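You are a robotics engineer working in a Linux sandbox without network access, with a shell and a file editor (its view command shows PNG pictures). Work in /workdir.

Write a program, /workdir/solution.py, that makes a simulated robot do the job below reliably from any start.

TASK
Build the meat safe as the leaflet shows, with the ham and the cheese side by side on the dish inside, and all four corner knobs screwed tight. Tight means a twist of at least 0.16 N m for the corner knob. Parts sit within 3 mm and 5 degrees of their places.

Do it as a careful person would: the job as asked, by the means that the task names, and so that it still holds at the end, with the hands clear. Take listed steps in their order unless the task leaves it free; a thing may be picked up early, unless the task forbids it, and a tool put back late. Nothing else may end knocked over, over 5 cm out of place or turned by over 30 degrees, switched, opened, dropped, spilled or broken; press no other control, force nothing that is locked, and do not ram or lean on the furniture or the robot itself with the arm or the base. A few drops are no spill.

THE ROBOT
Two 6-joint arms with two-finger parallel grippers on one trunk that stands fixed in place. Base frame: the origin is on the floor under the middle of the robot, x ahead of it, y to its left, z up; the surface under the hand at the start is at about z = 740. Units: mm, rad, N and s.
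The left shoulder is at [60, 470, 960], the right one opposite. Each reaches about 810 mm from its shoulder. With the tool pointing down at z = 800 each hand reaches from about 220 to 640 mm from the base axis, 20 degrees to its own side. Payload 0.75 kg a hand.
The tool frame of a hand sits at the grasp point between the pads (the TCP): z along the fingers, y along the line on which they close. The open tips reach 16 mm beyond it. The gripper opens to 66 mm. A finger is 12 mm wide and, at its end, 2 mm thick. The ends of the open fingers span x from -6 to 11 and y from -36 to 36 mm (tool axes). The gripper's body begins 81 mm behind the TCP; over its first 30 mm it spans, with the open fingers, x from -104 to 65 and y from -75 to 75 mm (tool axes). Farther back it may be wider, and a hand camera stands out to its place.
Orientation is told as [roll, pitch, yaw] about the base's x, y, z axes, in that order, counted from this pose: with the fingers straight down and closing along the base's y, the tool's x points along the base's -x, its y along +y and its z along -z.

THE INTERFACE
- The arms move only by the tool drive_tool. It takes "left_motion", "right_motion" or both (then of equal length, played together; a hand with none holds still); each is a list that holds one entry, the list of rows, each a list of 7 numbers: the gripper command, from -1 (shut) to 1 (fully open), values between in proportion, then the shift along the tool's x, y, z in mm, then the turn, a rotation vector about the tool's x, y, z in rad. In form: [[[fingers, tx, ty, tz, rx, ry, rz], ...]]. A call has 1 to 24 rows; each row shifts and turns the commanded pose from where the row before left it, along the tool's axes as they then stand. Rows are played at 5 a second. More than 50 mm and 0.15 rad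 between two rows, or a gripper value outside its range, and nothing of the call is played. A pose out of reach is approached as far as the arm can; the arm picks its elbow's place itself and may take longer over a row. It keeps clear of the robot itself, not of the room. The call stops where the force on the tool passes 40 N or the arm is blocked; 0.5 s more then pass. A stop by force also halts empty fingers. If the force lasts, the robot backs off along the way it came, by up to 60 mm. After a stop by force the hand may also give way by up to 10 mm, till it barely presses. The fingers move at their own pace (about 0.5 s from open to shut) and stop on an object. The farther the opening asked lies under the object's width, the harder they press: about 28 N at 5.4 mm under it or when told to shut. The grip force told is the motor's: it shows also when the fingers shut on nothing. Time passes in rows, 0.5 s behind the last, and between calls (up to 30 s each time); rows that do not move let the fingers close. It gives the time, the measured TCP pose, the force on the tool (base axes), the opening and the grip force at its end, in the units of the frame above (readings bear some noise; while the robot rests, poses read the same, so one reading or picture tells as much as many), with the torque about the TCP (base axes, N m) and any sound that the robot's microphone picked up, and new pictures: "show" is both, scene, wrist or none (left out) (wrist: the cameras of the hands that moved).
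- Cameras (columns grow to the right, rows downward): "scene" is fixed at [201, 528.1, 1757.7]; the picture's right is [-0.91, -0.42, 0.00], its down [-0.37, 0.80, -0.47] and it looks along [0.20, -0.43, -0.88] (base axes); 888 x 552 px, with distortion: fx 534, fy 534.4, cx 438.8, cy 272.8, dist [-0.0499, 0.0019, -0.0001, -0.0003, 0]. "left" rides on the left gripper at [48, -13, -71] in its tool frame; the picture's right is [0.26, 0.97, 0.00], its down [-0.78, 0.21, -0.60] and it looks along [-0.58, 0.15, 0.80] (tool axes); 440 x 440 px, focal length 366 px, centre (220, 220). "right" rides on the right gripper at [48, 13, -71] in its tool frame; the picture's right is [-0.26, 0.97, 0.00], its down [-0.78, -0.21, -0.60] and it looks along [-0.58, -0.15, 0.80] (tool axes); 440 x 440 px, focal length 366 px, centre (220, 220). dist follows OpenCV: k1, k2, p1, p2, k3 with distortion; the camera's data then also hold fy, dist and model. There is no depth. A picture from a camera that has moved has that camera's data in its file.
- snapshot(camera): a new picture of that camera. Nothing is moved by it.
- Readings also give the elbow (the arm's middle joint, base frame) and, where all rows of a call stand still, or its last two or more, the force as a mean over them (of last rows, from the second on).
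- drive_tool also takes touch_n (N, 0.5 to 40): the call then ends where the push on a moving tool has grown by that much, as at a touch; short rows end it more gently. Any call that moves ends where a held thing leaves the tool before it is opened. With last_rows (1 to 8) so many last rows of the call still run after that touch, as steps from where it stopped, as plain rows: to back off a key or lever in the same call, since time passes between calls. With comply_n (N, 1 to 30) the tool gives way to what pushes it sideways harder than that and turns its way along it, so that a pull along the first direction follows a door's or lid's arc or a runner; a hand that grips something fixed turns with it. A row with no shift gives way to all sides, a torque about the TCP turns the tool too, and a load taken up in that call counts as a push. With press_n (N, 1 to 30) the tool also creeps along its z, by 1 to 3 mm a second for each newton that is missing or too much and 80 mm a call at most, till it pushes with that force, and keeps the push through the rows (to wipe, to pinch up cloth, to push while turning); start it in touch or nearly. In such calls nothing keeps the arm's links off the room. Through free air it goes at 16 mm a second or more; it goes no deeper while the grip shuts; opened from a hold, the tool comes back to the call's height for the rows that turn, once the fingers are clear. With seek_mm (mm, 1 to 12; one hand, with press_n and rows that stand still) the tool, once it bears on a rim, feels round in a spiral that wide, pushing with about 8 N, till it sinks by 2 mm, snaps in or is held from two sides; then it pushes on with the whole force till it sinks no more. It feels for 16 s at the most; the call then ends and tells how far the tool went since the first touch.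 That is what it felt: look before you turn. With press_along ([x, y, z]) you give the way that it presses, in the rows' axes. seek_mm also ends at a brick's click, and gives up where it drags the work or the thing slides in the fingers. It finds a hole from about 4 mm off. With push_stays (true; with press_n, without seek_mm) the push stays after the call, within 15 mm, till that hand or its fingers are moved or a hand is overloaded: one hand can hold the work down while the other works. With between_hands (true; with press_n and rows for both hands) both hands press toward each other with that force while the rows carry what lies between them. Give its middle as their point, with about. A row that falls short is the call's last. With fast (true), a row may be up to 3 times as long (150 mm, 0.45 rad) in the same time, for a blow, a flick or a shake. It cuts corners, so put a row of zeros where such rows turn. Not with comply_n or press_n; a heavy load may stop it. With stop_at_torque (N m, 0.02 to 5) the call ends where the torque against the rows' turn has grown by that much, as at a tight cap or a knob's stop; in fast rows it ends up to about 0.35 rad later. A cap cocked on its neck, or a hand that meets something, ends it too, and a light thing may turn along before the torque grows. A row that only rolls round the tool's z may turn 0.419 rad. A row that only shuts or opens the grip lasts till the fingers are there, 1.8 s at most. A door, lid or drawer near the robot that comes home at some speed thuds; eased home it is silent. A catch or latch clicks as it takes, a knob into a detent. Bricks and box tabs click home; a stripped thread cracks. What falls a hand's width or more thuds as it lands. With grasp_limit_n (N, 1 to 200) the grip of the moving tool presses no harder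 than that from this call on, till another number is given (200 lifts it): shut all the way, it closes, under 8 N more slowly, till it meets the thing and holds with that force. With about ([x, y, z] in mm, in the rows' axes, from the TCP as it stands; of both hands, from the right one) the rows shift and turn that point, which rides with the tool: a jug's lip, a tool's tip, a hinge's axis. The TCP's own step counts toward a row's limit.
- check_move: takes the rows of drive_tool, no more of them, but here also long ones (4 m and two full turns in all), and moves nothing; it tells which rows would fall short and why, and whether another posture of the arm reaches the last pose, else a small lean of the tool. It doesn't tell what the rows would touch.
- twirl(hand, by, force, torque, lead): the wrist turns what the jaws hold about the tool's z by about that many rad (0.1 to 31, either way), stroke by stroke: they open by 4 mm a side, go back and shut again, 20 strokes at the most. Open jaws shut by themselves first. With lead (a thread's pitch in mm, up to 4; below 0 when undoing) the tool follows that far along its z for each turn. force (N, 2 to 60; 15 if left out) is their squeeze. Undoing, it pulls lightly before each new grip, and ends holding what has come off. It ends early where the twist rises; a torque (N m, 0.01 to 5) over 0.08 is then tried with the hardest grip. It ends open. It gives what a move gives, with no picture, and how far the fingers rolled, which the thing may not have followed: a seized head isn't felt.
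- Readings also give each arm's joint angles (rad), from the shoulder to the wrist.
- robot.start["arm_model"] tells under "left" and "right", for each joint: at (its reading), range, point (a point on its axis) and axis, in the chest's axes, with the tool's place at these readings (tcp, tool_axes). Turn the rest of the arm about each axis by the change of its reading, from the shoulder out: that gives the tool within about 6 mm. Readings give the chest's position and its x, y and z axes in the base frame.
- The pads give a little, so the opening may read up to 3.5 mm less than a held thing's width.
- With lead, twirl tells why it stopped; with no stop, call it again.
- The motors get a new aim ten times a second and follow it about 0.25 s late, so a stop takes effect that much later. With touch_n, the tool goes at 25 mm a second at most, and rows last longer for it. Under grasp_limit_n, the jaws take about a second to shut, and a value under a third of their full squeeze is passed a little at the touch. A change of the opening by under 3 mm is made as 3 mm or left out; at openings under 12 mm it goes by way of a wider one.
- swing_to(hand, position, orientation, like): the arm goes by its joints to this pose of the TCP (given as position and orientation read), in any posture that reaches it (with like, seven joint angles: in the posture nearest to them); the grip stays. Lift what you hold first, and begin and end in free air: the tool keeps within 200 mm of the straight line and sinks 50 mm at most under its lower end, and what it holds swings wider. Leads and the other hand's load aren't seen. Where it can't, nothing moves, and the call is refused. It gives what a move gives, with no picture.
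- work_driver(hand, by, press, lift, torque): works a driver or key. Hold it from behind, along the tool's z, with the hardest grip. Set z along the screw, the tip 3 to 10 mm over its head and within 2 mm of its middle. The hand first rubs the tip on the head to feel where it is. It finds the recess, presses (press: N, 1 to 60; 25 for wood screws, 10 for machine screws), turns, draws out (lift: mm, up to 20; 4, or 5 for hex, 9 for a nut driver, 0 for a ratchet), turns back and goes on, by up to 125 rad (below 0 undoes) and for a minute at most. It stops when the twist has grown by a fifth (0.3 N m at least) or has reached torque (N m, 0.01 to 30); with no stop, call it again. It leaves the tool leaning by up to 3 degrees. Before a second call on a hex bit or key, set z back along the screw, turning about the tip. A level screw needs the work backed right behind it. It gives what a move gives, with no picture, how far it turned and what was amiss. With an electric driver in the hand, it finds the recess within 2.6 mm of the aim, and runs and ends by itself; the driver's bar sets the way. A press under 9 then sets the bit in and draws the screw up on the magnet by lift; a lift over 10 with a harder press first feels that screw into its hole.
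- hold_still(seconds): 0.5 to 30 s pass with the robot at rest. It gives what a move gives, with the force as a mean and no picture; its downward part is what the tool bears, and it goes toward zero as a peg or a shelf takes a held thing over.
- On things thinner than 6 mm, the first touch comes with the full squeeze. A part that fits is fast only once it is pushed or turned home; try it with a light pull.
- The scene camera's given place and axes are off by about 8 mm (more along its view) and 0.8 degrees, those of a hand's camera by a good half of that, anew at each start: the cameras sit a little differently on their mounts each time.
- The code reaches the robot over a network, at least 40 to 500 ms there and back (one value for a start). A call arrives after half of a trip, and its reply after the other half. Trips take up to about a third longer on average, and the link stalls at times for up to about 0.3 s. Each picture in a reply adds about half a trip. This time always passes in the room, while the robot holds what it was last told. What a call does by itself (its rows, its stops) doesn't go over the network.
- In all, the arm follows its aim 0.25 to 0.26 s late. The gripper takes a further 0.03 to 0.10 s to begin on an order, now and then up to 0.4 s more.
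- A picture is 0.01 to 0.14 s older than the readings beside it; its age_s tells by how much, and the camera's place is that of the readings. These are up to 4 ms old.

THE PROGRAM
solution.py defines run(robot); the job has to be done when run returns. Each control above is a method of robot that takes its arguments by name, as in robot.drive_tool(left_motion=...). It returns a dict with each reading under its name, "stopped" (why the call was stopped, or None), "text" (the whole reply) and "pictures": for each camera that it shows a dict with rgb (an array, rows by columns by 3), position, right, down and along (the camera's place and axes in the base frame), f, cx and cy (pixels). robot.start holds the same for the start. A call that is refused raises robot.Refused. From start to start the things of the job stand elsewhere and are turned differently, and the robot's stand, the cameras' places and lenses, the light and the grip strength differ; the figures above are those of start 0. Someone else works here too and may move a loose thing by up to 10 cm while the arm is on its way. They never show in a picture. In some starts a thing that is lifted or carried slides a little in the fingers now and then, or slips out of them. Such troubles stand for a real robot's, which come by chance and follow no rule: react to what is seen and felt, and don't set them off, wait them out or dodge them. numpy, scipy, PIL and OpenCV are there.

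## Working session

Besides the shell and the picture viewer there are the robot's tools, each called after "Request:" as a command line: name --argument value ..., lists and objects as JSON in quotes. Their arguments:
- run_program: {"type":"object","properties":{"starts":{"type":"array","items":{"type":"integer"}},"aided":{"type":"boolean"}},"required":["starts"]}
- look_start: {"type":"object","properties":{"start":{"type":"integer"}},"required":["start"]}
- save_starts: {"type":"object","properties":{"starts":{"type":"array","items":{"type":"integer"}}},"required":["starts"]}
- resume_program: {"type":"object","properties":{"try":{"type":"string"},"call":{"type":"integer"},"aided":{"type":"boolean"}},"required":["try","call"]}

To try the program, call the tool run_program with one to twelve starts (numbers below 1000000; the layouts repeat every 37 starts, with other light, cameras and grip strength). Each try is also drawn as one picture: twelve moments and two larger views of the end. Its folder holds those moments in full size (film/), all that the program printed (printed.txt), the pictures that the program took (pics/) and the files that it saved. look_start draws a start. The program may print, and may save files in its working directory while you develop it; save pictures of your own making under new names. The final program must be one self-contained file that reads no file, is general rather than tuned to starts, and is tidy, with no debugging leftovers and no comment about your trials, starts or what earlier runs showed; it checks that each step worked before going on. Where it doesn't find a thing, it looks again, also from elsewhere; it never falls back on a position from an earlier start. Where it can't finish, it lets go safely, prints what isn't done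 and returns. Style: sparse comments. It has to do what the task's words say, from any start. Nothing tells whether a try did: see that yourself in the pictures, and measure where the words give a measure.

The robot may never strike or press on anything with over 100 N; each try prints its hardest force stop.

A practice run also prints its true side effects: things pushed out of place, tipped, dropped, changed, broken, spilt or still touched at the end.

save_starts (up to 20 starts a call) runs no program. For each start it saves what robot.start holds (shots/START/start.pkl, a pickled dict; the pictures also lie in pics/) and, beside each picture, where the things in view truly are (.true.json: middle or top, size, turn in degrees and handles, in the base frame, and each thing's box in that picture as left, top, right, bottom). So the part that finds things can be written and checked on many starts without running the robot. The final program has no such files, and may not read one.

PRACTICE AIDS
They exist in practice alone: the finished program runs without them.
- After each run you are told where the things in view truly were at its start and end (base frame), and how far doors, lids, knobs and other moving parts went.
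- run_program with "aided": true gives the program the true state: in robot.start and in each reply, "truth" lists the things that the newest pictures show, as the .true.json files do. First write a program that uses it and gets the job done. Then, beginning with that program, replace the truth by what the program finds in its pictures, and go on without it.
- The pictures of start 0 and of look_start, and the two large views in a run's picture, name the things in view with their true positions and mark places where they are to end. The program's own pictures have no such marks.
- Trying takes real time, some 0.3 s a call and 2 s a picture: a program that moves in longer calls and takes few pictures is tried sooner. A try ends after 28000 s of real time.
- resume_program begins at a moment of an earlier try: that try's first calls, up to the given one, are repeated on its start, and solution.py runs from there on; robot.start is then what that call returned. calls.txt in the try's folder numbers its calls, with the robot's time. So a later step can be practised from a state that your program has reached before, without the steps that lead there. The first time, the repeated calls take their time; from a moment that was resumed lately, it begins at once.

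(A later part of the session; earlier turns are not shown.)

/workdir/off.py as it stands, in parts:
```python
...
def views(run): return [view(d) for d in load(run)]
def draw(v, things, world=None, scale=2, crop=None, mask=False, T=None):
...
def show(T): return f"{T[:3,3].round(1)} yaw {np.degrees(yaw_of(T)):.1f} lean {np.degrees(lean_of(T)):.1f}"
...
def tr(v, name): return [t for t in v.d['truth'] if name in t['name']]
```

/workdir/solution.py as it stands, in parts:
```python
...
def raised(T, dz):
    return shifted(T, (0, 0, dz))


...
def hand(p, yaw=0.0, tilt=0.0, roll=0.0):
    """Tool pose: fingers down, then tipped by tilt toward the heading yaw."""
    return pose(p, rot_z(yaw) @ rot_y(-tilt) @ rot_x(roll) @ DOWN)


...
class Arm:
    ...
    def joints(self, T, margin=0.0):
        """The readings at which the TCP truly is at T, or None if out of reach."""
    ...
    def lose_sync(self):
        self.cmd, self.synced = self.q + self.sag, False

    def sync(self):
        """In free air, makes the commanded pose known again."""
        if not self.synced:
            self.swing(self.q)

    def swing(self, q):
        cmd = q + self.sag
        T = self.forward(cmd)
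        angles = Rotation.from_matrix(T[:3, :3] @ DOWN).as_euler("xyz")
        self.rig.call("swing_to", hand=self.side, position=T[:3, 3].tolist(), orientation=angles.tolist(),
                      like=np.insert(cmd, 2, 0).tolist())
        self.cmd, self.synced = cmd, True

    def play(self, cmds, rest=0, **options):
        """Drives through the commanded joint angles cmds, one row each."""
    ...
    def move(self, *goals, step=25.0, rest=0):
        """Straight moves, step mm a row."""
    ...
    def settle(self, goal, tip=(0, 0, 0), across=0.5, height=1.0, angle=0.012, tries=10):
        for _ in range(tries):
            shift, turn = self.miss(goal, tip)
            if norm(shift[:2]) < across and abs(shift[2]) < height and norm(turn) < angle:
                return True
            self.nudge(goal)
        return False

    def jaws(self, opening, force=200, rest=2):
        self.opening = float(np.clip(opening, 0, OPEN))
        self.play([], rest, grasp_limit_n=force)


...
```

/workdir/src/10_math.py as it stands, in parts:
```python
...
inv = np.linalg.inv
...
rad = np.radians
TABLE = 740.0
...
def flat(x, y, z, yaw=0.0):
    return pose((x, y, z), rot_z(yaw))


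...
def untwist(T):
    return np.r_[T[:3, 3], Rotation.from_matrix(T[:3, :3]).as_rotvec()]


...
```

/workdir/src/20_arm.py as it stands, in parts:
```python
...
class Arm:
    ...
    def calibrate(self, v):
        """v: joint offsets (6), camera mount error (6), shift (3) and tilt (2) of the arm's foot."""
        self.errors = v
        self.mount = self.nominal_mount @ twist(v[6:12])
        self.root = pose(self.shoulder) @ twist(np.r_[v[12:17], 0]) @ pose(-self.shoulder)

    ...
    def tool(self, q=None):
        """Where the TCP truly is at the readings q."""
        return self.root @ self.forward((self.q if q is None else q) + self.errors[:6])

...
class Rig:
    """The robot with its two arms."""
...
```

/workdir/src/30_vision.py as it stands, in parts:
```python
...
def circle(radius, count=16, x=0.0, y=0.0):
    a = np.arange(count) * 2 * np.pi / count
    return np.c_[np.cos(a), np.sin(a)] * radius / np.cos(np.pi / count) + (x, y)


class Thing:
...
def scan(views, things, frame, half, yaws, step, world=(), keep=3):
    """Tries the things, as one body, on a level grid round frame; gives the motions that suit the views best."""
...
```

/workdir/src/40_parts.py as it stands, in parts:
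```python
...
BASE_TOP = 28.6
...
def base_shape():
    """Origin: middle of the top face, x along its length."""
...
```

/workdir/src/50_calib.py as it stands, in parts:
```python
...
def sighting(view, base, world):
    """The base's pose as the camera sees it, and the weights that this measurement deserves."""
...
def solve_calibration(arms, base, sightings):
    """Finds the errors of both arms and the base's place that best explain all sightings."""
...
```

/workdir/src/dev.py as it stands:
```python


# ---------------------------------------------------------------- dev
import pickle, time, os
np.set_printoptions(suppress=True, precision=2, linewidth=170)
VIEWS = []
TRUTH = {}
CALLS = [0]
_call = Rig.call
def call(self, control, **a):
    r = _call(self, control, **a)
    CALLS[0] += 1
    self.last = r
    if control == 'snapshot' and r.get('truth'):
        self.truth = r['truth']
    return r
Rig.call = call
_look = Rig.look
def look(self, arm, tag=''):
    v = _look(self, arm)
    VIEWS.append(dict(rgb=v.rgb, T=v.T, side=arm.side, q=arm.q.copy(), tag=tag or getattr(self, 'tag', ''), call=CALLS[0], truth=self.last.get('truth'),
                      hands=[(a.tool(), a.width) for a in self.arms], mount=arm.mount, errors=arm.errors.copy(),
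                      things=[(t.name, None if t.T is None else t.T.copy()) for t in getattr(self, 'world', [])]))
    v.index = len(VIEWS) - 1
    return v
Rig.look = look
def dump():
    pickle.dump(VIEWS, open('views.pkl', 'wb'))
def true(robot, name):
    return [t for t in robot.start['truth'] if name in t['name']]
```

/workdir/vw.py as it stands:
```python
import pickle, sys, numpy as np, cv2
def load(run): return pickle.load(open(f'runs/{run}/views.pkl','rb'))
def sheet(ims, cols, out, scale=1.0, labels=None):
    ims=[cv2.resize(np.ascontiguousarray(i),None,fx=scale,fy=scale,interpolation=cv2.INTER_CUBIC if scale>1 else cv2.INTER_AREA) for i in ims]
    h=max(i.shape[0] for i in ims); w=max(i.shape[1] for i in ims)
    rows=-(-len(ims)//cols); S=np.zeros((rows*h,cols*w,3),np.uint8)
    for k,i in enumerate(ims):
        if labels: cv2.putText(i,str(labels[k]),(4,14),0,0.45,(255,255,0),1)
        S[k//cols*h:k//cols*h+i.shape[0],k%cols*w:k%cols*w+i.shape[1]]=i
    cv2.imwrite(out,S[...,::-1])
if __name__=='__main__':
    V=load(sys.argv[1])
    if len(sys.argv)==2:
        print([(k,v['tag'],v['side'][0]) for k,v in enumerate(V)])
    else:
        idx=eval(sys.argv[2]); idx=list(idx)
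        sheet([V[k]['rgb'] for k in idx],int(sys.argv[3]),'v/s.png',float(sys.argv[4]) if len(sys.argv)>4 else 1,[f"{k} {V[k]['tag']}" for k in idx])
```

View /workdir/v/a0.png

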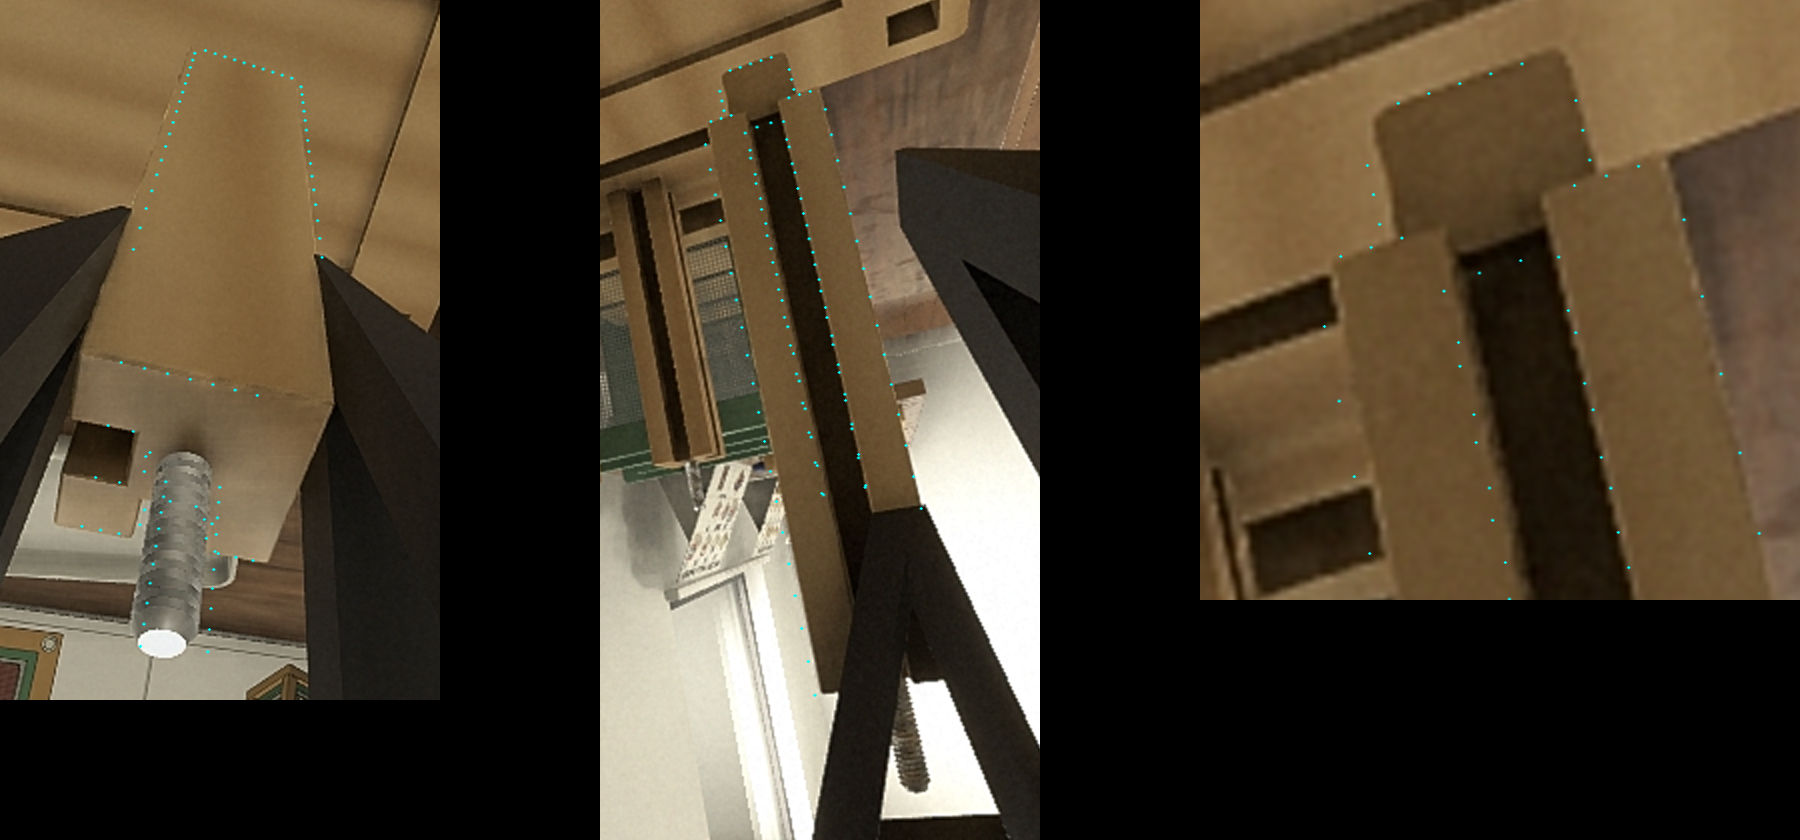

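```bash
cd /workdir && cat runs/006_start0/printed.txt | head -24 | cut -c1-220; cat >> off.py <<'EOF'
class FakeRobot:
    def __init__(self, s): self.start = pickle.load(open(f'shots/{s}/start.pkl', 'rb'))
def rigfor(s): return Rig(FakeRobot(s))
def attach(rig, V):
    for v in V:
        v.arm = rig.left if v.d['side'] == 'left' else rig.right
        v.T = v.arm.tool(v.q) @ v.arm.mount
EOF
cat > c1.py <<'EOF'
from off import *
for s in (0,6):
    V=views(f'006_start{s}'); rig=rigfor(s)
    for a in rig.arms: a.calibrate([v for v in V if v.d['side']==a.side][-1].d['errors'])
    b=tr(V[0],'base')[0]; print(b)
    base=Thing('base',base_shape(),flat(*b['centre'][:2],TABLE+BASE_TOP,rad(b['yaw'])))
    C=V[:18]
    for it in range(3):
        attach(rig,C); S=[];ims=[]
        for v in C:
            c=Thing('b',base.shape,base.T.copy())
            if it==0: c.T=scan([v],[c],c.T,20,rad(np.arange(-3,4,1.5)),3)[0]@c.T
            x=sighting(v,c,[])
            if x:
                S.append(x); c.T=v.T@x[2]
            ims.append(draw(v,[c],scale=1))
        r=solve_calibration(rig.arms,base,S)
        print(len(S),r, show(base.T))
    for a in rig.arms: print(np.degrees(a.errors[:6]),a.errors[6:9],np.degrees(a.errors[9:12]),a.errors[12:15],np.degrees(a.errors[15:]))
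    attach(rig,C)
    for x in S: print(x[0].side,untwist(inv(base.T)@x[0].tool(x[1])@x[0].mount@x[2])*[1,1,1,1000,1000,1000], np.sqrt(np.diag(inv(x[3].T@x[3])))*[1,1,1,1000,1000,1000])
    sheet(ims,6,f'v/a{s}.png',0.7)
EOF
python3 c1.py
```

```text
left [ 0.97 -0.06  1.97 -0.26  0.61 -2.84] True [0.03]
left [ 0.61  0.66  0.65  0.07  1.87 -1.93] True [0.39 0.46]
left [ 0.51 -0.09  1.87  0.19  1.14 -1.56] True [0.94 0.57 0.78]
left [ 1.46  0.1   1.67 -0.73  1.5  -0.87] True [1.07 0.78 0.63 0.3 ]
left [0.92 0.44 1.27 0.12 1.49 0.51] True [1.54 0.99 0.91 0.73 1.19]
left [ 1.31  0.04  1.93 -0.36  0.84  1.8 ] True [1.62 1.09 1.01 1.06 1.16 1.34]
left [0.47 0.69 0.72 0.59 1.65 2.4 ] True [1.62 1.19 1.17 1.38 1.07 1.37 1.29]
left [ 1.25  0.69  0.66 -0.35  1.64  2.77] True [1.63 1.5  1.5  1.29 1.06 1.49 1.39 2.72]
left [ 0.67 -0.07  2.05  0.43  0.55  2.85] True [2.19 1.44 1.14 1.   1.   1.5  1.63 2.78 1.34]
[-0.    0.19  0.4  -1.45 -0.94 -1.77] [ 5.93 -2.36 -2.53] [ 0.    0.   -0.17] [  0.96 -14.67  -8.11  -1.76  -2.23   1.72] [4.29 9.47 7.6  4.59 2.42 7.01] [379.38  72.98 768.6 ] -87.89193714960487 48.05254101753235
right [ 1.03  0.28  1.63 -0.17  0.55 -2.77] True [1.43 1.14 0.99 1.   1.5  1.62 2.8  1.35 0.69]
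right [ 1.38  0.78  0.79 -0.72  1.42 -2.14] True [1.13 0.98 1.01 1.5  1.62 2.8  1.36 0.62 0.44]
right [ 0.73  0.7   0.61  0.17  1.73 -1.59] True [0.98 1.01 1.5  1.62 2.81 1.36 2.64 4.37 0.93]
right [ 0.95  0.18  1.59 -0.1   0.98 -1.31] True [1.01 1.5  1.62 2.81 1.36 1.43 5.22 1.53 1.5 ]
right [ 1.33  0.72  0.65 -0.48  1.83 -0.65] True [1.5  1.62 2.81 1.36 1.39 5.48 1.54 1.64 1.61]
right [1.1  0.48 1.18 0.03 1.32 0.3 ] True [1.62 2.81 1.36 1.54 5.38 1.88 1.29 2.2  1.84]
right [ 1.39  0.72  0.8  -0.33  1.36  2.  ] True [2.8  1.36 2.1  5.23 2.55 1.66 1.78 2.47 2.39]
right [0.65 0.76 0.6  0.63 1.47 2.36] True [1.35 1.6  5.71 3.77 1.52 2.87 1.49 3.06 3.86]
right [0.92 0.31 1.57 0.29 0.59 2.78] True [2.01 5.66 3.78 1.42 2.77 1.49 2.9  4.04 1.14]
[ 0.71  0.39 -0.63 -0.8  -3.13  4.27] [1.17 3.57 2.03] [-0.74  1.2   0.31] [  0.75 -20.31 -10.37  -2.44  -1.74   3.57] [ 5.14 11.54  9.41  4.35  3.55  7.56] [382.11  73.39 768.6 ] -87.59385414152939 64.14185452461243
no cheese
no ham
no ham
no ham
{'name': 'safe base', 'centre': [375.0, 69.0, 754.0], 'size': [230.0, 180.0, 29.0], 'yaw': -88.0, 'tilt': 0, 'foot_top_z': [740.0, 769.0]}
18 [ 2.21  1.45  1.14  0.99  1.03  1.51  1.61  2.8   1.35  2.22  5.63  3.83  1.81  2.9  10.32  3.17  3.81  1.21] [382.1  73.4 768.6] yaw -87.6 lean 0.0
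18 [2.21 1.45 1.13 0.99 1.03 1.51 1.61 2.8  1.35 2.06 5.67 3.78 1.39 2.76 1.5  2.9  4.07 1.14] [382.1  73.4 768.6] yaw -87.6 lean 0.0
18 [2.21 1.45 1.13 0.99 1.02 1.51 1.61 2.8  1.35 2.06 5.67 3.78 1.4  2.75 1.51 2.9  4.07 1.14] [382.1  73.4 768.6] yaw -87.6 lean 0.0
[-0.29  0.19  0.4  -1.45 -0.94 -1.76] [ 5.93 -2.37 -2.53] [-0.29  0.22  0.13] [ 0.74 -1.21 -0.15] [ 0.   -0.33]
[ 0.7   0.39 -0.63 -0.8  -3.13  4.26] [1.17 3.58 2.05] [-0.27  0.37  0.3 ] [-0.74  1.21  0.28] [-0.14  0.09]
left [ 0.07  0.15  0.2   0.26 -1.34  1.42] [0.22 0.18 0.3  3.33 4.31 0.99]
left [-0.01  0.28  0.25  1.41  0.63 -0.41] [0.19 0.21 0.47 2.99 3.21 1.15]
left [-0.07 -0.07 -0.12 -1.31  0.56 -0.34] [0.27 0.19 0.32 3.02 1.81 1.28]
left [ 0.1  -0.13 -0.05 -0.02  0.49 -0.02] [0.18 0.21 0.34 2.54 2.93 1.22]
left [-0.02 -0.01 -0.17 -0.27  0.3  -0.35] [0.21 0.17 0.23 2.23 3.37 1.07]
left [ 0.12  0.3  -0.11  0.73 -0.07 -0.06] [0.19 0.22 0.24 1.47 2.07 1.35]
left [ 0.14 -0.04  0.19 -0.3  -1.3   0.65] [0.19 0.19 0.32 2.48 3.07 1.24]
left [-0.24 -0.44  0.31  2.43 -1.01 -0.67] [0.19 0.2  0.39 3.16 2.41 1.1 ]
left [-0.16  0.02 -0.14 -0.27  0.02 -0.49] [0.18 0.18 0.25 3.12 2.11 0.97]
right [-0.04  0.22  0.13 -0.89 -1.14 -1.42] [0.2  0.18 0.27 3.29 2.95 1.04]
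right [ 0.74 -1.02  0.81 -0.64 -0.12  3.56] [0.2  0.19 0.29 2.93 2.66 1.18]
right [ 0.    0.49 -0.75 -0.12  2.33 -1.63] [0.24 0.18 0.41 3.07 2.44 1.2 ]
right [-0.06  0.11 -0.2  -0.99  0.61  1.2 ] [0.25 0.18 0.36 3.16 2.15 1.21]
right [-0.13 -0.27  0.08 -1.87  4.18 -0.42] [0.73 0.34 0.95 6.03 4.9  2.41]
right [ 0.02  0.07 -0.22  0.28  2.55  2.14] [0.19 0.2  0.28 2.32 2.67 1.62]
right [ 0.34 -0.11  0.57 -1.66  0.96 -1.2 ] [0.18 0.28 0.39 2.45 2.42 1.49]
right [-0.77 -0.25 -0.21 -0.47  1.42  1.02] [0.18 0.18 0.33 2.64 2.8  1.08]
right [ 0.06 -0.08  0.02 -0.65 -1.49  0.66] [0.19 0.2  0.32 3.36 3.78 1.27]
{'name': 'safe base', 'centre': [367.0, 94.0, 754.0], 'size': [230.0, 180.0, 29.0], 'yaw': -87.0, 'tilt': 0, 'foot_top_z': [740.0, 769.0]}
18 [ 1.51  3.    1.45  1.46  2.41  2.74 11.15  1.94  6.75  1.59  0.7   1.43  1.65  1.84  2.13  2.19  1.2   3.31] [367.5  96.  768.6] yaw -87.2 lean 0.0
18 [ 1.51  2.99  1.44  1.47  2.41  2.74 11.16  1.95  6.75  1.59  0.7   1.42  1.65  1.84  2.13  2.19  1.2   3.31] [367.5  96.  768.6] yaw -87.2 lean 0.0
18 [ 1.51  2.99  1.45  1.47  2.41  2.74 11.16  1.95  6.75  1.59  0.7   1.43  1.66  1.84  2.13  2.2   1.2   3.31] [367.5  96.  768.6] yaw -87.2 lean 0.0
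[ 1.84  0.18 -0.36 -4.94 -0.55  4.82] [ 0.89 -5.47  8.8 ] [0.18 0.29 0.18] [-2.09 -0.52 -1.4 ] [ 0.3  -0.35]
[-0.98  0.27  0.06  2.33  1.41  1.87] [-1.87 -3.35 -3.75] [-0.37  0.05  0.06] [2.09 0.52 0.22] [ 0.16 -0.3 ]
left [ 0.07 -0.11 -0.    4.27  1.34  0.96] [0.21 0.19 0.23 3.6  3.13 1.  ]
left [-0.43  0.23  0.6  -0.8  -2.67 -0.41] [0.2  0.19 0.34 5.13 4.2  1.07]
left [-0.02 -0.05  0.3   1.95  0.2   0.49] [0.21 0.18 0.25 2.72 1.53 1.05]
left [-0.02  0.12  0.16 -2.24 -1.08 -1.04] [0.18 0.22 0.36 2.68 3.11 1.3 ]
left [-0.22 -0.02 -0.45  1.94 -0.48 -0.09] [0.21 0.18 0.21 2.21 2.87 1.09]
left [ 0.3   0.47 -0.34  1.26 -1.48 -1.13] [0.19 0.22 0.25 1.61 2.28 1.41]
left [  1.29   3.82   2.95 -29.85 -11.73   8.56] [0.22 0.22 0.41 3.13 3.48 1.76]
left [-0.11 -0.26 -0.05  3.88  0.45  1.16] [0.18 0.18 0.24 3.19 2.1  0.97]
left [ 0.39 -1.72  0.15  1.84 -5.84 -1.76] [0.19 0.18 0.37 3.28 2.37 1.08]
right [ 0.07  0.13  0.23  0.38 -1.65 -0.71] [0.19 0.19 0.23 3.91 2.33 1.04]
right [ 0.09 -0.03 -0.06  0.58 -0.34  0.07] [0.21 0.18 0.22 3.24 3.47 1.  ]
right [ 0.22  0.09  0.21  1.31 -0.73 -1.21] [0.24 0.18 0.36 2.96 1.96 1.11]
right [ 0.14  0.12  0.04  2.84 -0.82 -0.63] [0.21 0.18 0.27 2.78 1.62 1.05]
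right [-0.11  0.08 -0.13 -2.82  0.11  0.87] [0.18 0.19 0.27 2.26 2.92 1.25]
right [-0.24  0.14 -0.06  1.35  2.05 -0.73] [0.17 0.18 0.3  2.28 2.44 1.11]
right [-0.12 -0.19  0.5  -0.1  -2.79 -1.68] [0.2  0.19 0.41 3.96 4.23 1.21]
right [-0.1  -0.09 -0.05  1.19  0.21  0.82] [0.19 0.18 0.24 3.33 3.14 0.95]
right [ 0.08 -0.29 -0.11  0.59 -2.29  3.1 ] [0.19 0.17 0.25 2.58 2.2  1.19]
```

View /workdir/v/a0.png

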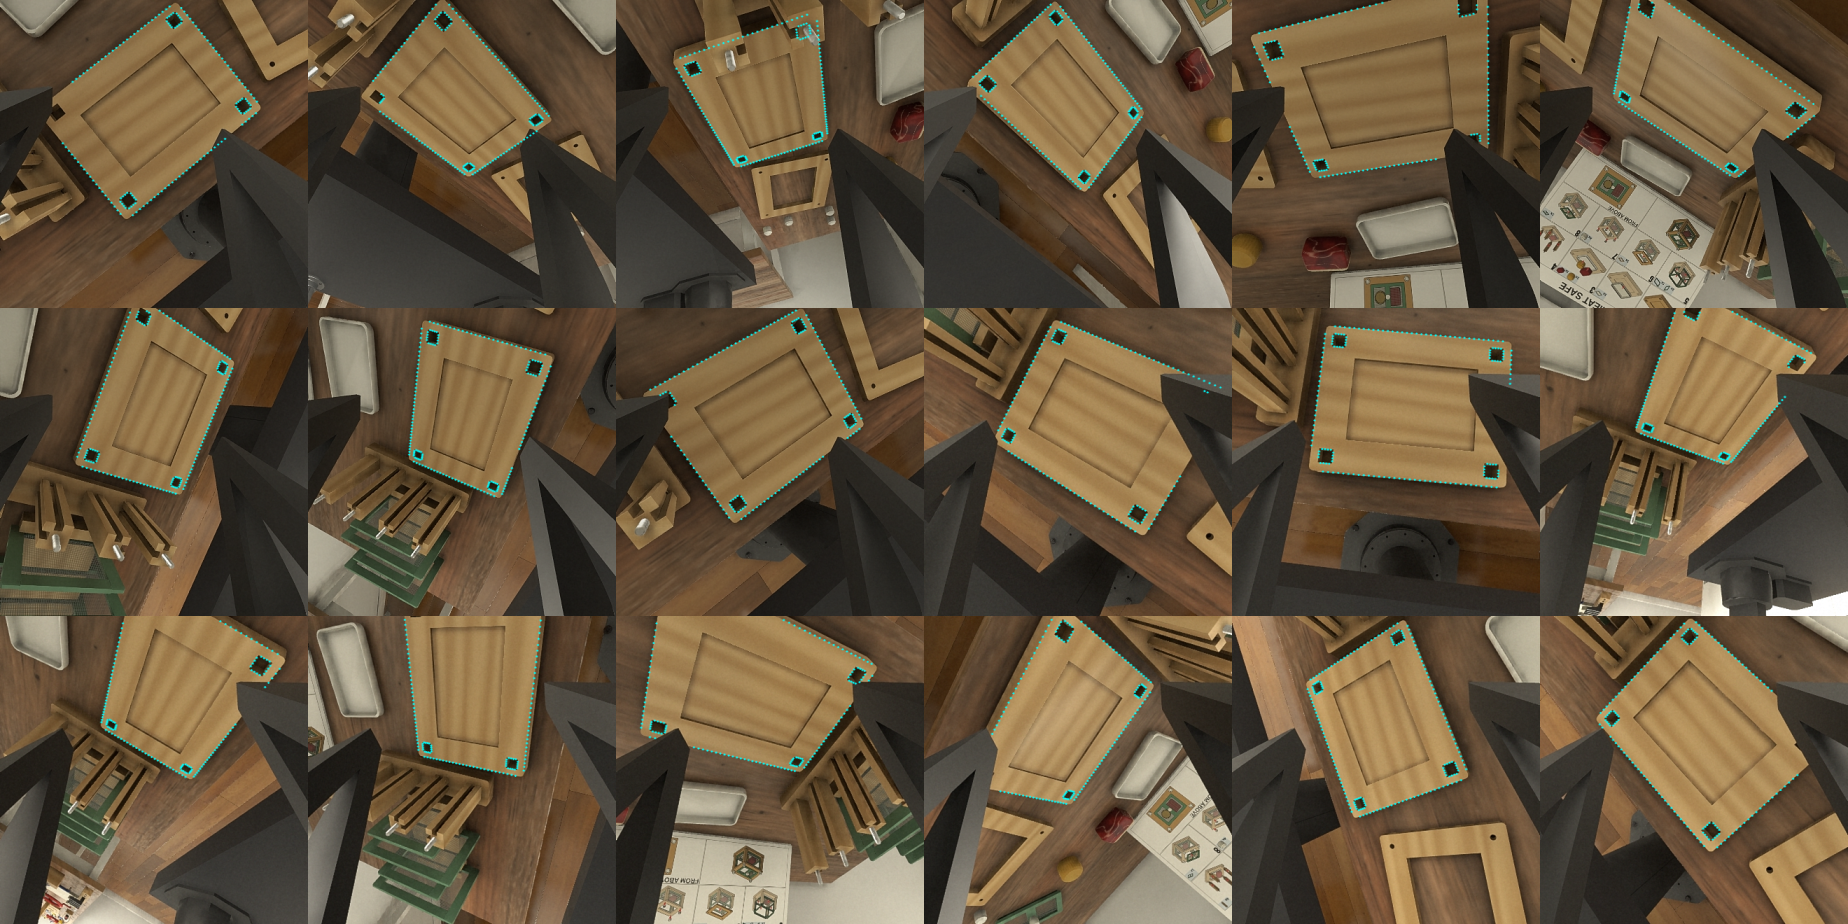

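```bash
cd /workdir && sed -n 25,45p runs/006_start0/printed.txt | cut -c1-200; cat > exp2.py <<'EOF'

def run(robot):
    rig = Rig(robot); L, R = rig.arms
    log = []
    try:
        b = true(robot, 'base')[0]; bx, by = b['centre'][:2]
        L.swing(L.joints(hand((300, 400, 1040)))); R.swing(R.joints(hand((300, -400, 1040))))
        L.move(hand((bx, by + 50, 1000)), hand((bx, by + 50, 950)))
        c0 = L.q + L.sag
        def go(d, rest=0):
            L.play([c0 + d], rest); log.append((L.cmd.copy(), L.q.copy(), rig.last['clock']))
        amp = np.array([10, 20, 18, 10, 8, 12]) * 1e-3
        for t in np.r_[np.linspace(0, 1, 8), np.linspace(1, -1, 30), np.linspace(-1, 1, 30)]: go(amp * t)
        for k in range(4):
            robot.hold_still(seconds=1.5); go(amp)
        for rep in range(4):
            off = np.array([1, -1, 1, -1, 1, 1]) * 0.002 * rep
            way = []
            for k, a in enumerate(np.linspace(1.0, 0.2, 12)):
                way += [c0 + off + amp * a * (-1) ** k] * 2
            L.play(way); go(off)
        pickle.dump(log, open('log.pkl', 'wb'))
        # slide the base toward the right and press on the rack
        L.move(hand((bx, by + 50, 960))); L.jaws(0)
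        L.move(hand((bx, by - 30, 800)))
        L.settle(hand((bx, by - 30, 785)))
        c = np.array([np.cos(rad(b['yaw'])), np.sin(rad(b['yaw']))])
        s = np.array([bx, by]) + c * 97 + np.array([-c[1], c[0]]) * -72
        R.move(hand((s[0], s[1] - 60, 960))); 
        L.move(hand((bx, by, 960)), hand((300, 400, 1040)))
        R.jaws(0)
        R.move(hand((bx - 20, by - 20, 900)), hand((bx - 20, by - 20, 800)))
        R.play([R.joints(hand((bx - 20, by - 20, z))) + R.sag for z in np.linspace(800, 735, 12)])
        print(R.tool()[:3, 3], R.force)
        R.play([R.joints(hand((bx - 20, y, 735))) + R.sag for y in np.linspace(by - 20, by - 220, 24)])
        print(R.tool()[:3, 3], R.force)
        R.move(raised(R.tool(), 150))
    finally:
        dump()
EOF
cat src/[1-5]*.py src/dev.py exp2.py > solution.py
```

```text
no dish
nudge [-0.03 -1.09  0.6 ] [-0. -0. -0.] [ 7.38 -3.7   3.09  0.12 -9.58  6.82]
nudge [-1.73  0.7  -0.51] [ 0.  0. -0.] [  8.87 -25.3  -12.76   2.63  -8.13   3.71]
nudge [-0.07  1.77 -0.88] [0. 0. 0.] [  5.84 -26.     1.98   1.78   0.62  -5.68]
nudge [-0.57  0.94 -0.93] [ 0. -0.  0.] [ -3.14 -26.91   7.05  -3.12  -5.34  -0.64]
nudge [ 0.2  -1.38  0.84] [-0.01  0.    0.  ] [ -2.92 -27.26   4.22   2.64  -5.11   1.49]
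nudge [-0.43  0.47 -0.3 ] [ 0.  0. -0.] [ -2.97 -25.24 -18.69   2.44  -0.43   1.61]
nudge [-0.98  0.76 -2.4 ] [ 0.  0. -0.] [ -2.64  -6.04 -12.84   2.43  -2.64  -1.84]
nudge [-1.09  1.27 -1.42] [ 0.  0. -0.] [ 3.64 -5.83  2.72  1.4  -4.19 -5.65]
25.2
lift [ 0.99 -1.02  1.87] [-0.01 -0.01 -0.  ] [  4.35 -28.67   1.32  -1.55  -2.35   0.4 ]
lift [ 0.81 -1.31 -0.01] [-0.01 -0.    0.  ] [  4.1  -28.47 -17.6    2.22  -3.97  -7.17]
lift [ 0.78 -0.67  0.11] [-0. -0.  0.] [ -3.32 -29.55 -16.43   4.05  -3.96  -2.27]
lift [ 0.79 -0.18  0.31] [-0.   -0.01  0.  ] [ -3.93 -31.66 -15.42   3.36  -3.41   5.39]
lift [ 0.27  0.24 -2.26] [-0. -0. -0.] [ -4.19 -28.75 -12.92   2.69  -6.12   2.24]
```

Request:
run_program --starts '[0]' --aided true

```text
start 0: the program crashed; ended at 127 s after 102 calls; force stops 0; side effects: none; picture: runs/007_start0/film.png
truly, at the start (base frame, mm): safe base middle [375.0, 69.0, 754.0], turned -88.0 degrees; larder dish middle [608.0, 68.0, 749.0], turned -82.0 degrees; piece of ham middle [635.0, -78.0, 759.0], turned -5.0 degrees; small cheese middle [608.0, -222.0, 758.0], turned -171.0 degrees; corner post middle [359.0, 231.0, 829.0], turned -90.0 degrees; corner post middle [419.0, 231.0, 829.0], turned -180.0 degrees; corner post middle [479.0, 231.0, 829.0], turned -90.0 degrees; corner post middle [539.0, 231.0, 829.0], turned 0.0 degrees; long mesh panel middle [435.0, 438.0, 810.0], turned 2.0 degrees; short mesh panel middle [437.0, 390.0, 810.0], turned 2.0 degrees; long mesh panel middle [439.0, 342.0, 810.0], turned 2.0 degrees; short mesh panel middle [441.0, 294.0, 810.0], turned 2.0 degrees; top frame middle [383.0, -214.0, 746.0], turned -98.0 degrees; mesh lid middle [621.0, -412.0, 759.0], turned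 39.0 degrees; corner knob middle [346.0, -374.0, 750.0], turned 147.0 degrees; corner knob middle [277.0, -401.0, 750.0], turned -40.0 degrees
truly, at the end (base frame, mm): safe base middle [375.0, 69.0, 754.0], turned -88.0 degrees; larder dish middle [608.0, 68.0, 749.0], turned -82.0 degrees; piece of ham middle [635.0, -78.0, 759.0], turned -5.0 degrees; small cheese middle [608.0, -222.0, 758.0], turned -171.0 degrees; corner post middle [359.0, 231.0, 829.0], turned -90.0 degrees; corner post middle [419.0, 231.0, 829.0], turned -180.0 degrees; corner post middle [479.0, 231.0, 829.0], turned -90.0 degrees; corner post middle [539.0, 231.0, 829.0], turned 0.0 degrees; long mesh panel middle [435.0, 438.0, 810.0], turned 2.0 degrees; short mesh panel middle [437.0, 390.0, 810.0], turned 2.0 degrees; long mesh panel middle [439.0, 342.0, 810.0], turned 2.0 degrees; short mesh panel middle [441.0, 294.0, 810.0], turned 2.0 degrees; top frame middle [383.0, -214.0, 746.0], turned -98.0 degrees; mesh lid middle [621.0, -412.0, 759.0], turned 39.0 degrees; corner knob middle [277.0, -401.0, 750.0], turned -40.0 degrees; corner knob middle [473.0, -456.0, 750.0], turned 131.0 degrees
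Traceback (most recent call last):
  File "solution.py", line 743, in run
    R.move(hand((bx - 20, by - 20, 900)), hand((bx - 20, by - 20, 800)))
    ~~~~~~^^^^^^^^^^^^^^^^^^^^^^^^^^^^^^^^^^^^^^^^^^^^^^^^^^^^^^^^^^^^^^
  File "solution.py", line 241, in move
    raise Failed(f"{self.side} arm cannot reach {goal[:3, 3].round()}")
<run_path>.Failed: right arm cannot reach [355.  49. 900.]
```

```bash
cd /workdir && cat > plot.py <<'EOF'
import numpy as np, cv2
def panel(series, w=420, h=300, title='', equal=False):
    im=np.full((h,w,3),255,np.uint8)
    A=np.vstack([np.asarray(s) for s in series]); lo,hi=A.min(0),A.max(0); hi=np.maximum(hi,lo+1e-6)
    cols=[(200,0,0),(0,140,0),(0,0,220),(150,0,150),(0,140,140),(90,90,90)]
    for k,s in enumerate(series):
        p=((np.asarray(s)-lo)/(hi-lo)*(w-50,-(h-45))+(40,h-25)).astype(np.int32)
        cv2.polylines(im,[p],False,cols[k%6],1,cv2.LINE_AA)
        for u in p: cv2.circle(im,tuple(map(int,u)),2,cols[k%6],-1)
    cv2.putText(im,f'{title} x {lo[0]:.1f}..{hi[0]:.1f} y {lo[1]:.1f}..{hi[1]:.1f}',(4,14),0,0.42,(0,0,0),1)
    return im
EOF
python3 - <<'EOF'
import pickle,numpy as np
from plot import panel
from vw import sheet
np.set_printoptions(suppress=True,precision=2,linewidth=170)
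L=pickle.load(open('runs/007_start0/log.pkl','rb'))
c=np.array([l[0] for l in L]);q=np.array([l[1] for l in L]);t=np.array([l[2] for l in L])
c0=c[0].copy();c=(c-c0)*1e3;q=(q-c0)*1e3
sheet([panel([np.c_[c[:72,j],q[:72,j]]],title=f'q{j}') for j in range(6)],3,'v/a.png')
print(np.diff(t)[:5])
for k in range(66,len(L)): print(c[k],q[k],c[k]-q[k])
EOF
```

```text
[0.8 0.9 0.9 0.9 0.9]
[ 9.31 18.62 16.76  9.31  7.45 11.17] [ 5.45 22.44 25.08  4.17  0.16 12.87] [ 3.86 -3.81 -8.32  5.14  7.29 -1.7 ]
[10. 20. 18. 10.  8. 12.] [ 5.71 23.85 28.97  5.86 -0.79 12.8 ] [  4.29  -3.85 -10.97   4.14   8.79  -0.8 ]
[10. 20. 18. 10.  8. 12.] [ 5.88 27.56 29.12 13.57  3.42 13.03] [  4.12  -7.56 -11.12  -3.57   4.58  -1.03]
[10. 20. 18. 10.  8. 12.] [ 5.99 28.3  28.76 13.65  4.63 13.06] [  4.01  -8.3  -10.76  -3.65   3.37  -1.06]
[10. 20. 18. 10.  8. 12.] [ 6.41 28.6  28.86 13.48  4.43 12.29] [  3.59  -8.6  -10.86  -3.48   3.57  -0.29]
[10. 20. 18. 10.  8. 12.] [ 6.86 29.53 28.53 13.64  4.34 12.49] [  3.14  -9.53 -10.53  -3.64   3.66  -0.49]
[0. 0. 0. 0. 0. 0.] [ 0.44 19.14 14.92  0.13 -3.83 -1.65] [ -0.44 -19.14 -14.92  -0.13   3.83   1.65]
[ 2. -2.  2. -2.  2.  2.] [ 1.44 16.25 11.21 -2.36  1.1   1.58] [  0.56 -18.25  -9.21   0.36   0.9    0.42]
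[ 4. -4.  4. -4.  4.  4.] [ 4.9  15.36 10.47 -4.07  2.94  3.97] [ -0.9  -19.36  -6.47   0.07   1.06   0.03]
[ 6. -6.  6. -6.  6.  6.] [ 7.51 16.58 15.65 -6.97  5.09  6.55] [ -1.51 -22.58  -9.65   0.97   0.91  -0.55]
```

View /workdir/v/a.png

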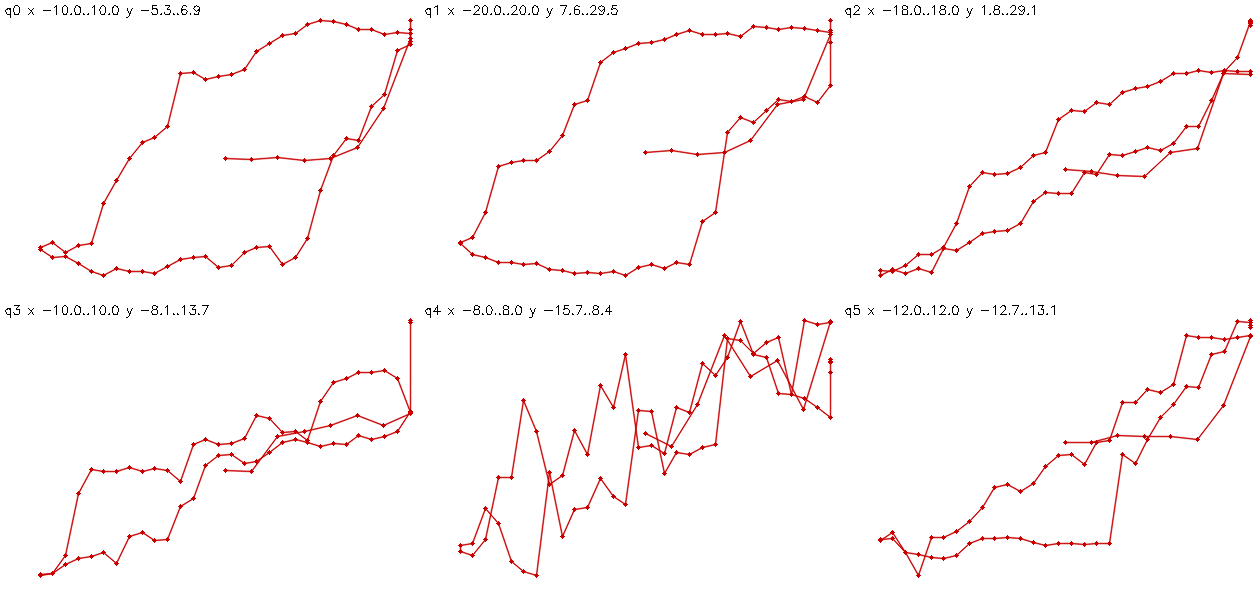

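```bash
cd /workdir && cat > exp2.py <<'EOF'

def run(robot):
    rig = Rig(robot); L, R = rig.arms
    try:
        b = true(robot, 'base')[0]; bx, by = b['centre'][:2]
        L.swing(L.joints(hand((300, 400, 1040)))); R.swing(R.joints(hand((300, -400, 1040))))
        L.move(hand((bx, by + 50, 1000)), hand((bx, by + 50, 950)))
        q0 = L.q.copy(); p0 = L.tool()[:3, 3]
        def say(t): print(t, round(rig.last['clock'], 1), (L.q - q0) * 1000, L.tool()[:3, 3] - p0)
        say('moved')
        for k in range(5): rig.call('hold_still', seconds=0.5); say('hold')
        for k in range(8): L.play([], 1); say('zero1')
        for k in range(4): L.play([], 8); say('zero8')
        for k in range(4): rig.call('hold_still', seconds=0.5); say('hold')
        for k in range(10):
            rig.call('drive_tool', left_motion=[[[1, 0, 0, 0.05, 0, 0, 0]]]); say('tiny')
        for k in range(14):
            rig.call('drive_tool', left_motion=[[[1, 0, 0, 1.5, 0, 0, 0]]]); say('down')
            if k % 4 == 3: rig.call('hold_still', seconds=0.5); say('   hold')
        for k in range(6):
            rig.call('drive_tool', left_motion=[[[1, 0, 0, 0.5, 0, 0, 0]] * 10]); say('slow')
        L.lose_sync(); L.sync()
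        L.move(hand((bx, by, 960)), hand((300, 400, 1040)))
        R.jaws(0)
        H = lambda y, z: hand((bx - 20, y, z), 1.0, 0.25)
        R.move(H(by - 20, 900), H(by - 20, 800))
        R.play([R.joints(H(by - 20, z)) + R.sag for z in np.linspace(800, 745, 12)])
        print(R.tool()[:3, 3], R.force)
        R.play([R.joints(H(y, 745)) + R.sag for y in np.linspace(by - 20, by - 220, 24)])
        print(R.tool()[:3, 3], R.force)
        R.move(raised(R.tool(), 150))
    finally:
        dump()
EOF
cat src/[1-5]*.py src/dev.py exp2.py > solution.py
```

```text
(no output)
```

Request:
run_program --starts '[0]' --aided true

```text
start 0: the program ran to its end; ended at 97 s after 64 calls; force stops 0; side effects: none; picture: runs/008_start0/film.png
truly, at the start (base frame, mm): safe base middle [375.0, 69.0, 754.0], turned -88.0 degrees; larder dish middle [608.0, 68.0, 749.0], turned -82.0 degrees; piece of ham middle [635.0, -78.0, 759.0], turned -5.0 degrees; small cheese middle [608.0, -222.0, 758.0], turned -171.0 degrees; corner post middle [359.0, 231.0, 829.0], turned -90.0 degrees; corner post middle [419.0, 231.0, 829.0], turned -180.0 degrees; corner post middle [479.0, 231.0, 829.0], turned -90.0 degrees; corner post middle [539.0, 231.0, 829.0], turned 0.0 degrees; long mesh panel middle [435.0, 438.0, 810.0], turned 2.0 degrees; short mesh panel middle [437.0, 390.0, 810.0], turned 2.0 degrees; long mesh panel middle [439.0, 342.0, 810.0], turned 2.0 degrees; short mesh panel middle [441.0, 294.0, 810.0], turned 2.0 degrees; top frame middle [383.0, -214.0, 746.0], turned -98.0 degrees; mesh lid middle [621.0, -412.0, 759.0], turned 39.0 degrees; corner knob middle [346.0, -374.0, 750.0], turned 147.0 degrees; corner knob middle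 [277.0, -401.0, 750.0], turned -40.0 degrees
truly, at the end (base frame, mm): safe base middle [375.0, -25.0, 754.0], turned -85.0 degrees; larder dish middle [608.0, 68.0, 749.0], turned -82.0 degrees; piece of ham middle [635.0, -78.0, 759.0], turned -5.0 degrees; small cheese middle [608.0, -222.0, 758.0], turned -171.0 degrees; corner post middle [359.0, 231.0, 829.0], turned -90.0 degrees; corner post middle [419.0, 231.0, 829.0], turned -180.0 degrees; corner post middle [479.0, 231.0, 829.0], turned -90.0 degrees; corner post middle [539.0, 231.0, 829.0], turned 0.0 degrees; long mesh panel middle [435.0, 438.0, 810.0], turned 2.0 degrees; short mesh panel middle [437.0, 390.0, 810.0], turned 2.0 degrees; long mesh panel middle [439.0, 342.0, 810.0], turned 2.0 degrees; short mesh panel middle [441.0, 294.0, 810.0], turned 2.0 degrees; top frame middle [396.0, -257.0, 746.0], turned -86.0 degrees; mesh lid middle [621.0, -412.0, 759.0], turned 39.0 degrees; corner knob middle [349.0, -387.0, 750.0], turned 136.0 degrees; corner knob middle [277.0, -401.0, 750.0], turned -40.0 degrees
-1.72 -0.1  -4.72]
tiny 35.0 [ 2.96  5.27  8.48 -0.04 -4.84  1.48] [-1.89  0.04 -4.97]
tiny 35.9 [ 2.97  5.42  8.6   0.32 -4.66  1.45] [-2.    0.04 -5.07]
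tiny 36.8 [ 2.87  5.47  8.79  0.28 -4.69  1.4 ] [-1.99  0.11 -5.16]
tiny 37.6 [ 2.96  5.71  8.41  0.32 -4.88  1.44] [-1.94 -0.02 -5.16]
tiny 38.5 [ 3.16  5.64  8.88 -0.33 -6.52  1.62] [-1.77 -0.15 -5.26]
tiny 39.4 [ 2.94  5.93  8.84  0.31 -6.18  1.44] [-1.83 -0.13 -5.39]
tiny 40.3 [ 3.06  5.67  9.96  0.35 -6.87  1.49] [-1.98 -0.06 -5.59]
tiny 41.1 [ 2.96  5.73 10.15  0.32 -6.9   1.44] [-1.97  0.02 -5.68]
tiny 42.0 [ 3.1   5.34 10.76  0.37 -6.6   1.51] [-2.17  0.13 -5.67]
down 42.9 [  3.05   5.8   11.05   0.2  -12.17   1.53] [-1.44 -0.61 -5.99]
down 43.8 [  2.92   6.19  13.98   0.15 -16.62   1.47] [-1.31 -0.64 -7.03]
down 44.6 [  2.92   6.06  15.5    0.11 -19.14   1.48] [-1.24 -0.72 -7.42]
down 45.5 [  3.14   6.3   17.94   0.19 -22.46   1.59] [-1.32 -0.81 -8.25]
   hold 46.7 [  3.26   6.26  18.92   0.24 -22.84   1.65] [-1.49 -0.72 -8.52]
down 47.6 [  3.18   6.22  20.96   0.85 -26.02   1.54] [-1.48 -0.84 -9.1 ]
down 48.5 [  3.3    6.46  29.65   0.25 -34.59   1.68] [ -1.85  -0.35 -11.75]
down 49.3 [  3.65   7.19  32.46  -0.03 -37.23   1.9 ] [ -2.09  -0.24 -12.91]
down 50.2 [  3.5    8.99  33.71  -0.16 -43.13   1.85] [ -1.49  -0.78 -14.14]
   hold 51.4 [  3.31   8.95  34.9    0.49 -43.42   1.68] [ -1.69  -0.61 -14.46]
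down 52.2 [  3.95   9.07  38.76   0.   -48.65   2.07] [ -1.85  -0.74 -15.65]
down 53.1 [  3.95  11.76  42.31   0.01 -54.1    2.08] [ -1.81  -0.78 -17.95]
down 54.0 [  3.38  16.16  42.39   0.59 -55.2    1.72] [ -1.65  -0.74 -20.05]
down 54.9 [  3.85  17.62  43.38  -0.03 -61.18   2.05] [ -1.14  -1.46 -21.04]
   hold 56.0 [  3.66  18.05  43.69   0.62 -60.92   1.87] [ -1.27  -1.37 -21.33]
down 56.9 [  4.09  18.39  46.77   0.06 -65.28   2.16] [ -1.33  -1.44 -22.38]
down 57.8 [  3.76  19.93  50.53  -0.06 -70.38   2.02] [ -1.25  -1.27 -24.2 ]
slow 60.4 [  3.87  23.15  59.89  -0.02 -83.7    2.1 ] [ -1.34  -1.26 -28.43]
slow 63.1 [  4.37  27.03  70.56   0.26 -95.25   2.33] [ -2.14  -0.8  -33.34]
slow 65.8 [   3.84   29.92   80.35    0.61 -111.72    2.04] [ -1.77  -0.94 -37.51]
slow 68.4 [   4.42   37.15   86.87    0.21 -124.11    2.42] [ -1.78  -1.24 -42.8 ]
slow 71.1 [   4.1    43.95   94.87    0.8  -138.57    2.18] [ -1.65  -1.33 -48.29]
slow 73.8 [   4.45   49.28  106.92    0.31 -153.85    2.46] [ -2.29  -0.72 -54.21]
[360.27  62.19 782.3 ] [ -6.7 -10.1  22.8]
[354.98 -99.64 780.92] [ 1.9 20.  18.7]
```

```bash
cd /workdir && head -24 runs/008_start0/printed.txt
```

```text
moved 6.8 [0. 0. 0. 0. 0. 0.] [0. 0. 0.]
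hold 7.9 [ 0.21  1.08  0.61  0.8  -1.35  0.03] [-0.12 -0.25 -0.69]
hold 9.1 [ 0.42  1.05  1.82  0.23 -1.58  0.19] [-0.29 -0.04 -1.03]
hold 10.2 [ 0.56  1.07  2.61  0.28 -1.56  0.25] [-0.49  0.07 -1.27]
hold 11.4 [ 0.57  1.19  2.98  0.28 -1.62  0.26] [-0.55  0.12 -1.44]
hold 12.6 [ 0.79  1.64  3.71  0.4  -1.66  0.36] [-0.77  0.18 -1.86]
zero1 13.4 [ 0.8   1.48  3.96  0.41 -1.54  0.36] [-0.83  0.24 -1.86]
zero1 14.3 [ 1.02  1.76  4.07  0.48 -1.73  0.47] [-0.91  0.15 -2.03]
zero1 15.2 [ 1.04  1.89  4.44  0.49 -1.8   0.47] [-0.97  0.21 -2.19]
zero1 16.1 [ 0.8   2.31  4.32  0.41 -2.11  0.36] [-0.82  0.23 -2.36]
zero1 16.9 [ 0.92  2.15  4.94  0.45 -2.42  0.42] [-0.93  0.26 -2.46]
zero1 17.8 [ 1.04  2.35  5.18  0.49 -2.55  0.47] [-1.    0.24 -2.63]
zero1 18.7 [ 1.13  2.74  5.15  0.6  -1.66  0.5 ] [-1.17  0.33 -2.8 ]
zero1 19.5 [ 1.36  2.8   5.35  0.27 -1.69  0.65] [-1.23  0.34 -2.89]
zero8 21.8 [ 1.92  3.78  5.21  0.47 -1.81  0.91] [-1.43  0.1  -3.31]
zero8 24.1 [ 2.03  3.66  6.38  0.52 -2.59  0.97] [-1.57  0.17 -3.6 ]
zero8 26.4 [ 2.35  4.48  6.52  0.71 -2.    1.09] [-1.82  0.17 -4.02]
zero8 28.6 [ 2.46  4.69  6.76  0.75 -2.13  1.15] [-1.89  0.16 -4.19]
hold 29.8 [ 2.58  4.75  6.94  0.79 -2.17  1.2 ] [-1.97  0.14 -4.27]
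hold 30.9 [ 2.78  4.89  7.    0.55 -2.26  0.33] [-2.    0.11 -4.36]
hold 32.1 [ 2.89  4.96  7.18  0.59 -2.3   0.38] [-2.07  0.1  -4.44]
hold 33.3 [ 2.78  4.85  7.63  0.25 -2.2   1.35] [-2.07  0.28 -4.52]
tiny 34.1 [ 2.65  5.36  7.47  0.49 -4.64  1.28] [-1.72 -0.1  -4.72]
tiny 35.0 [ 2.96  5.27  8.48 -0.04 -4.84  1.48] [-1.89  0.04 -4.97]
```

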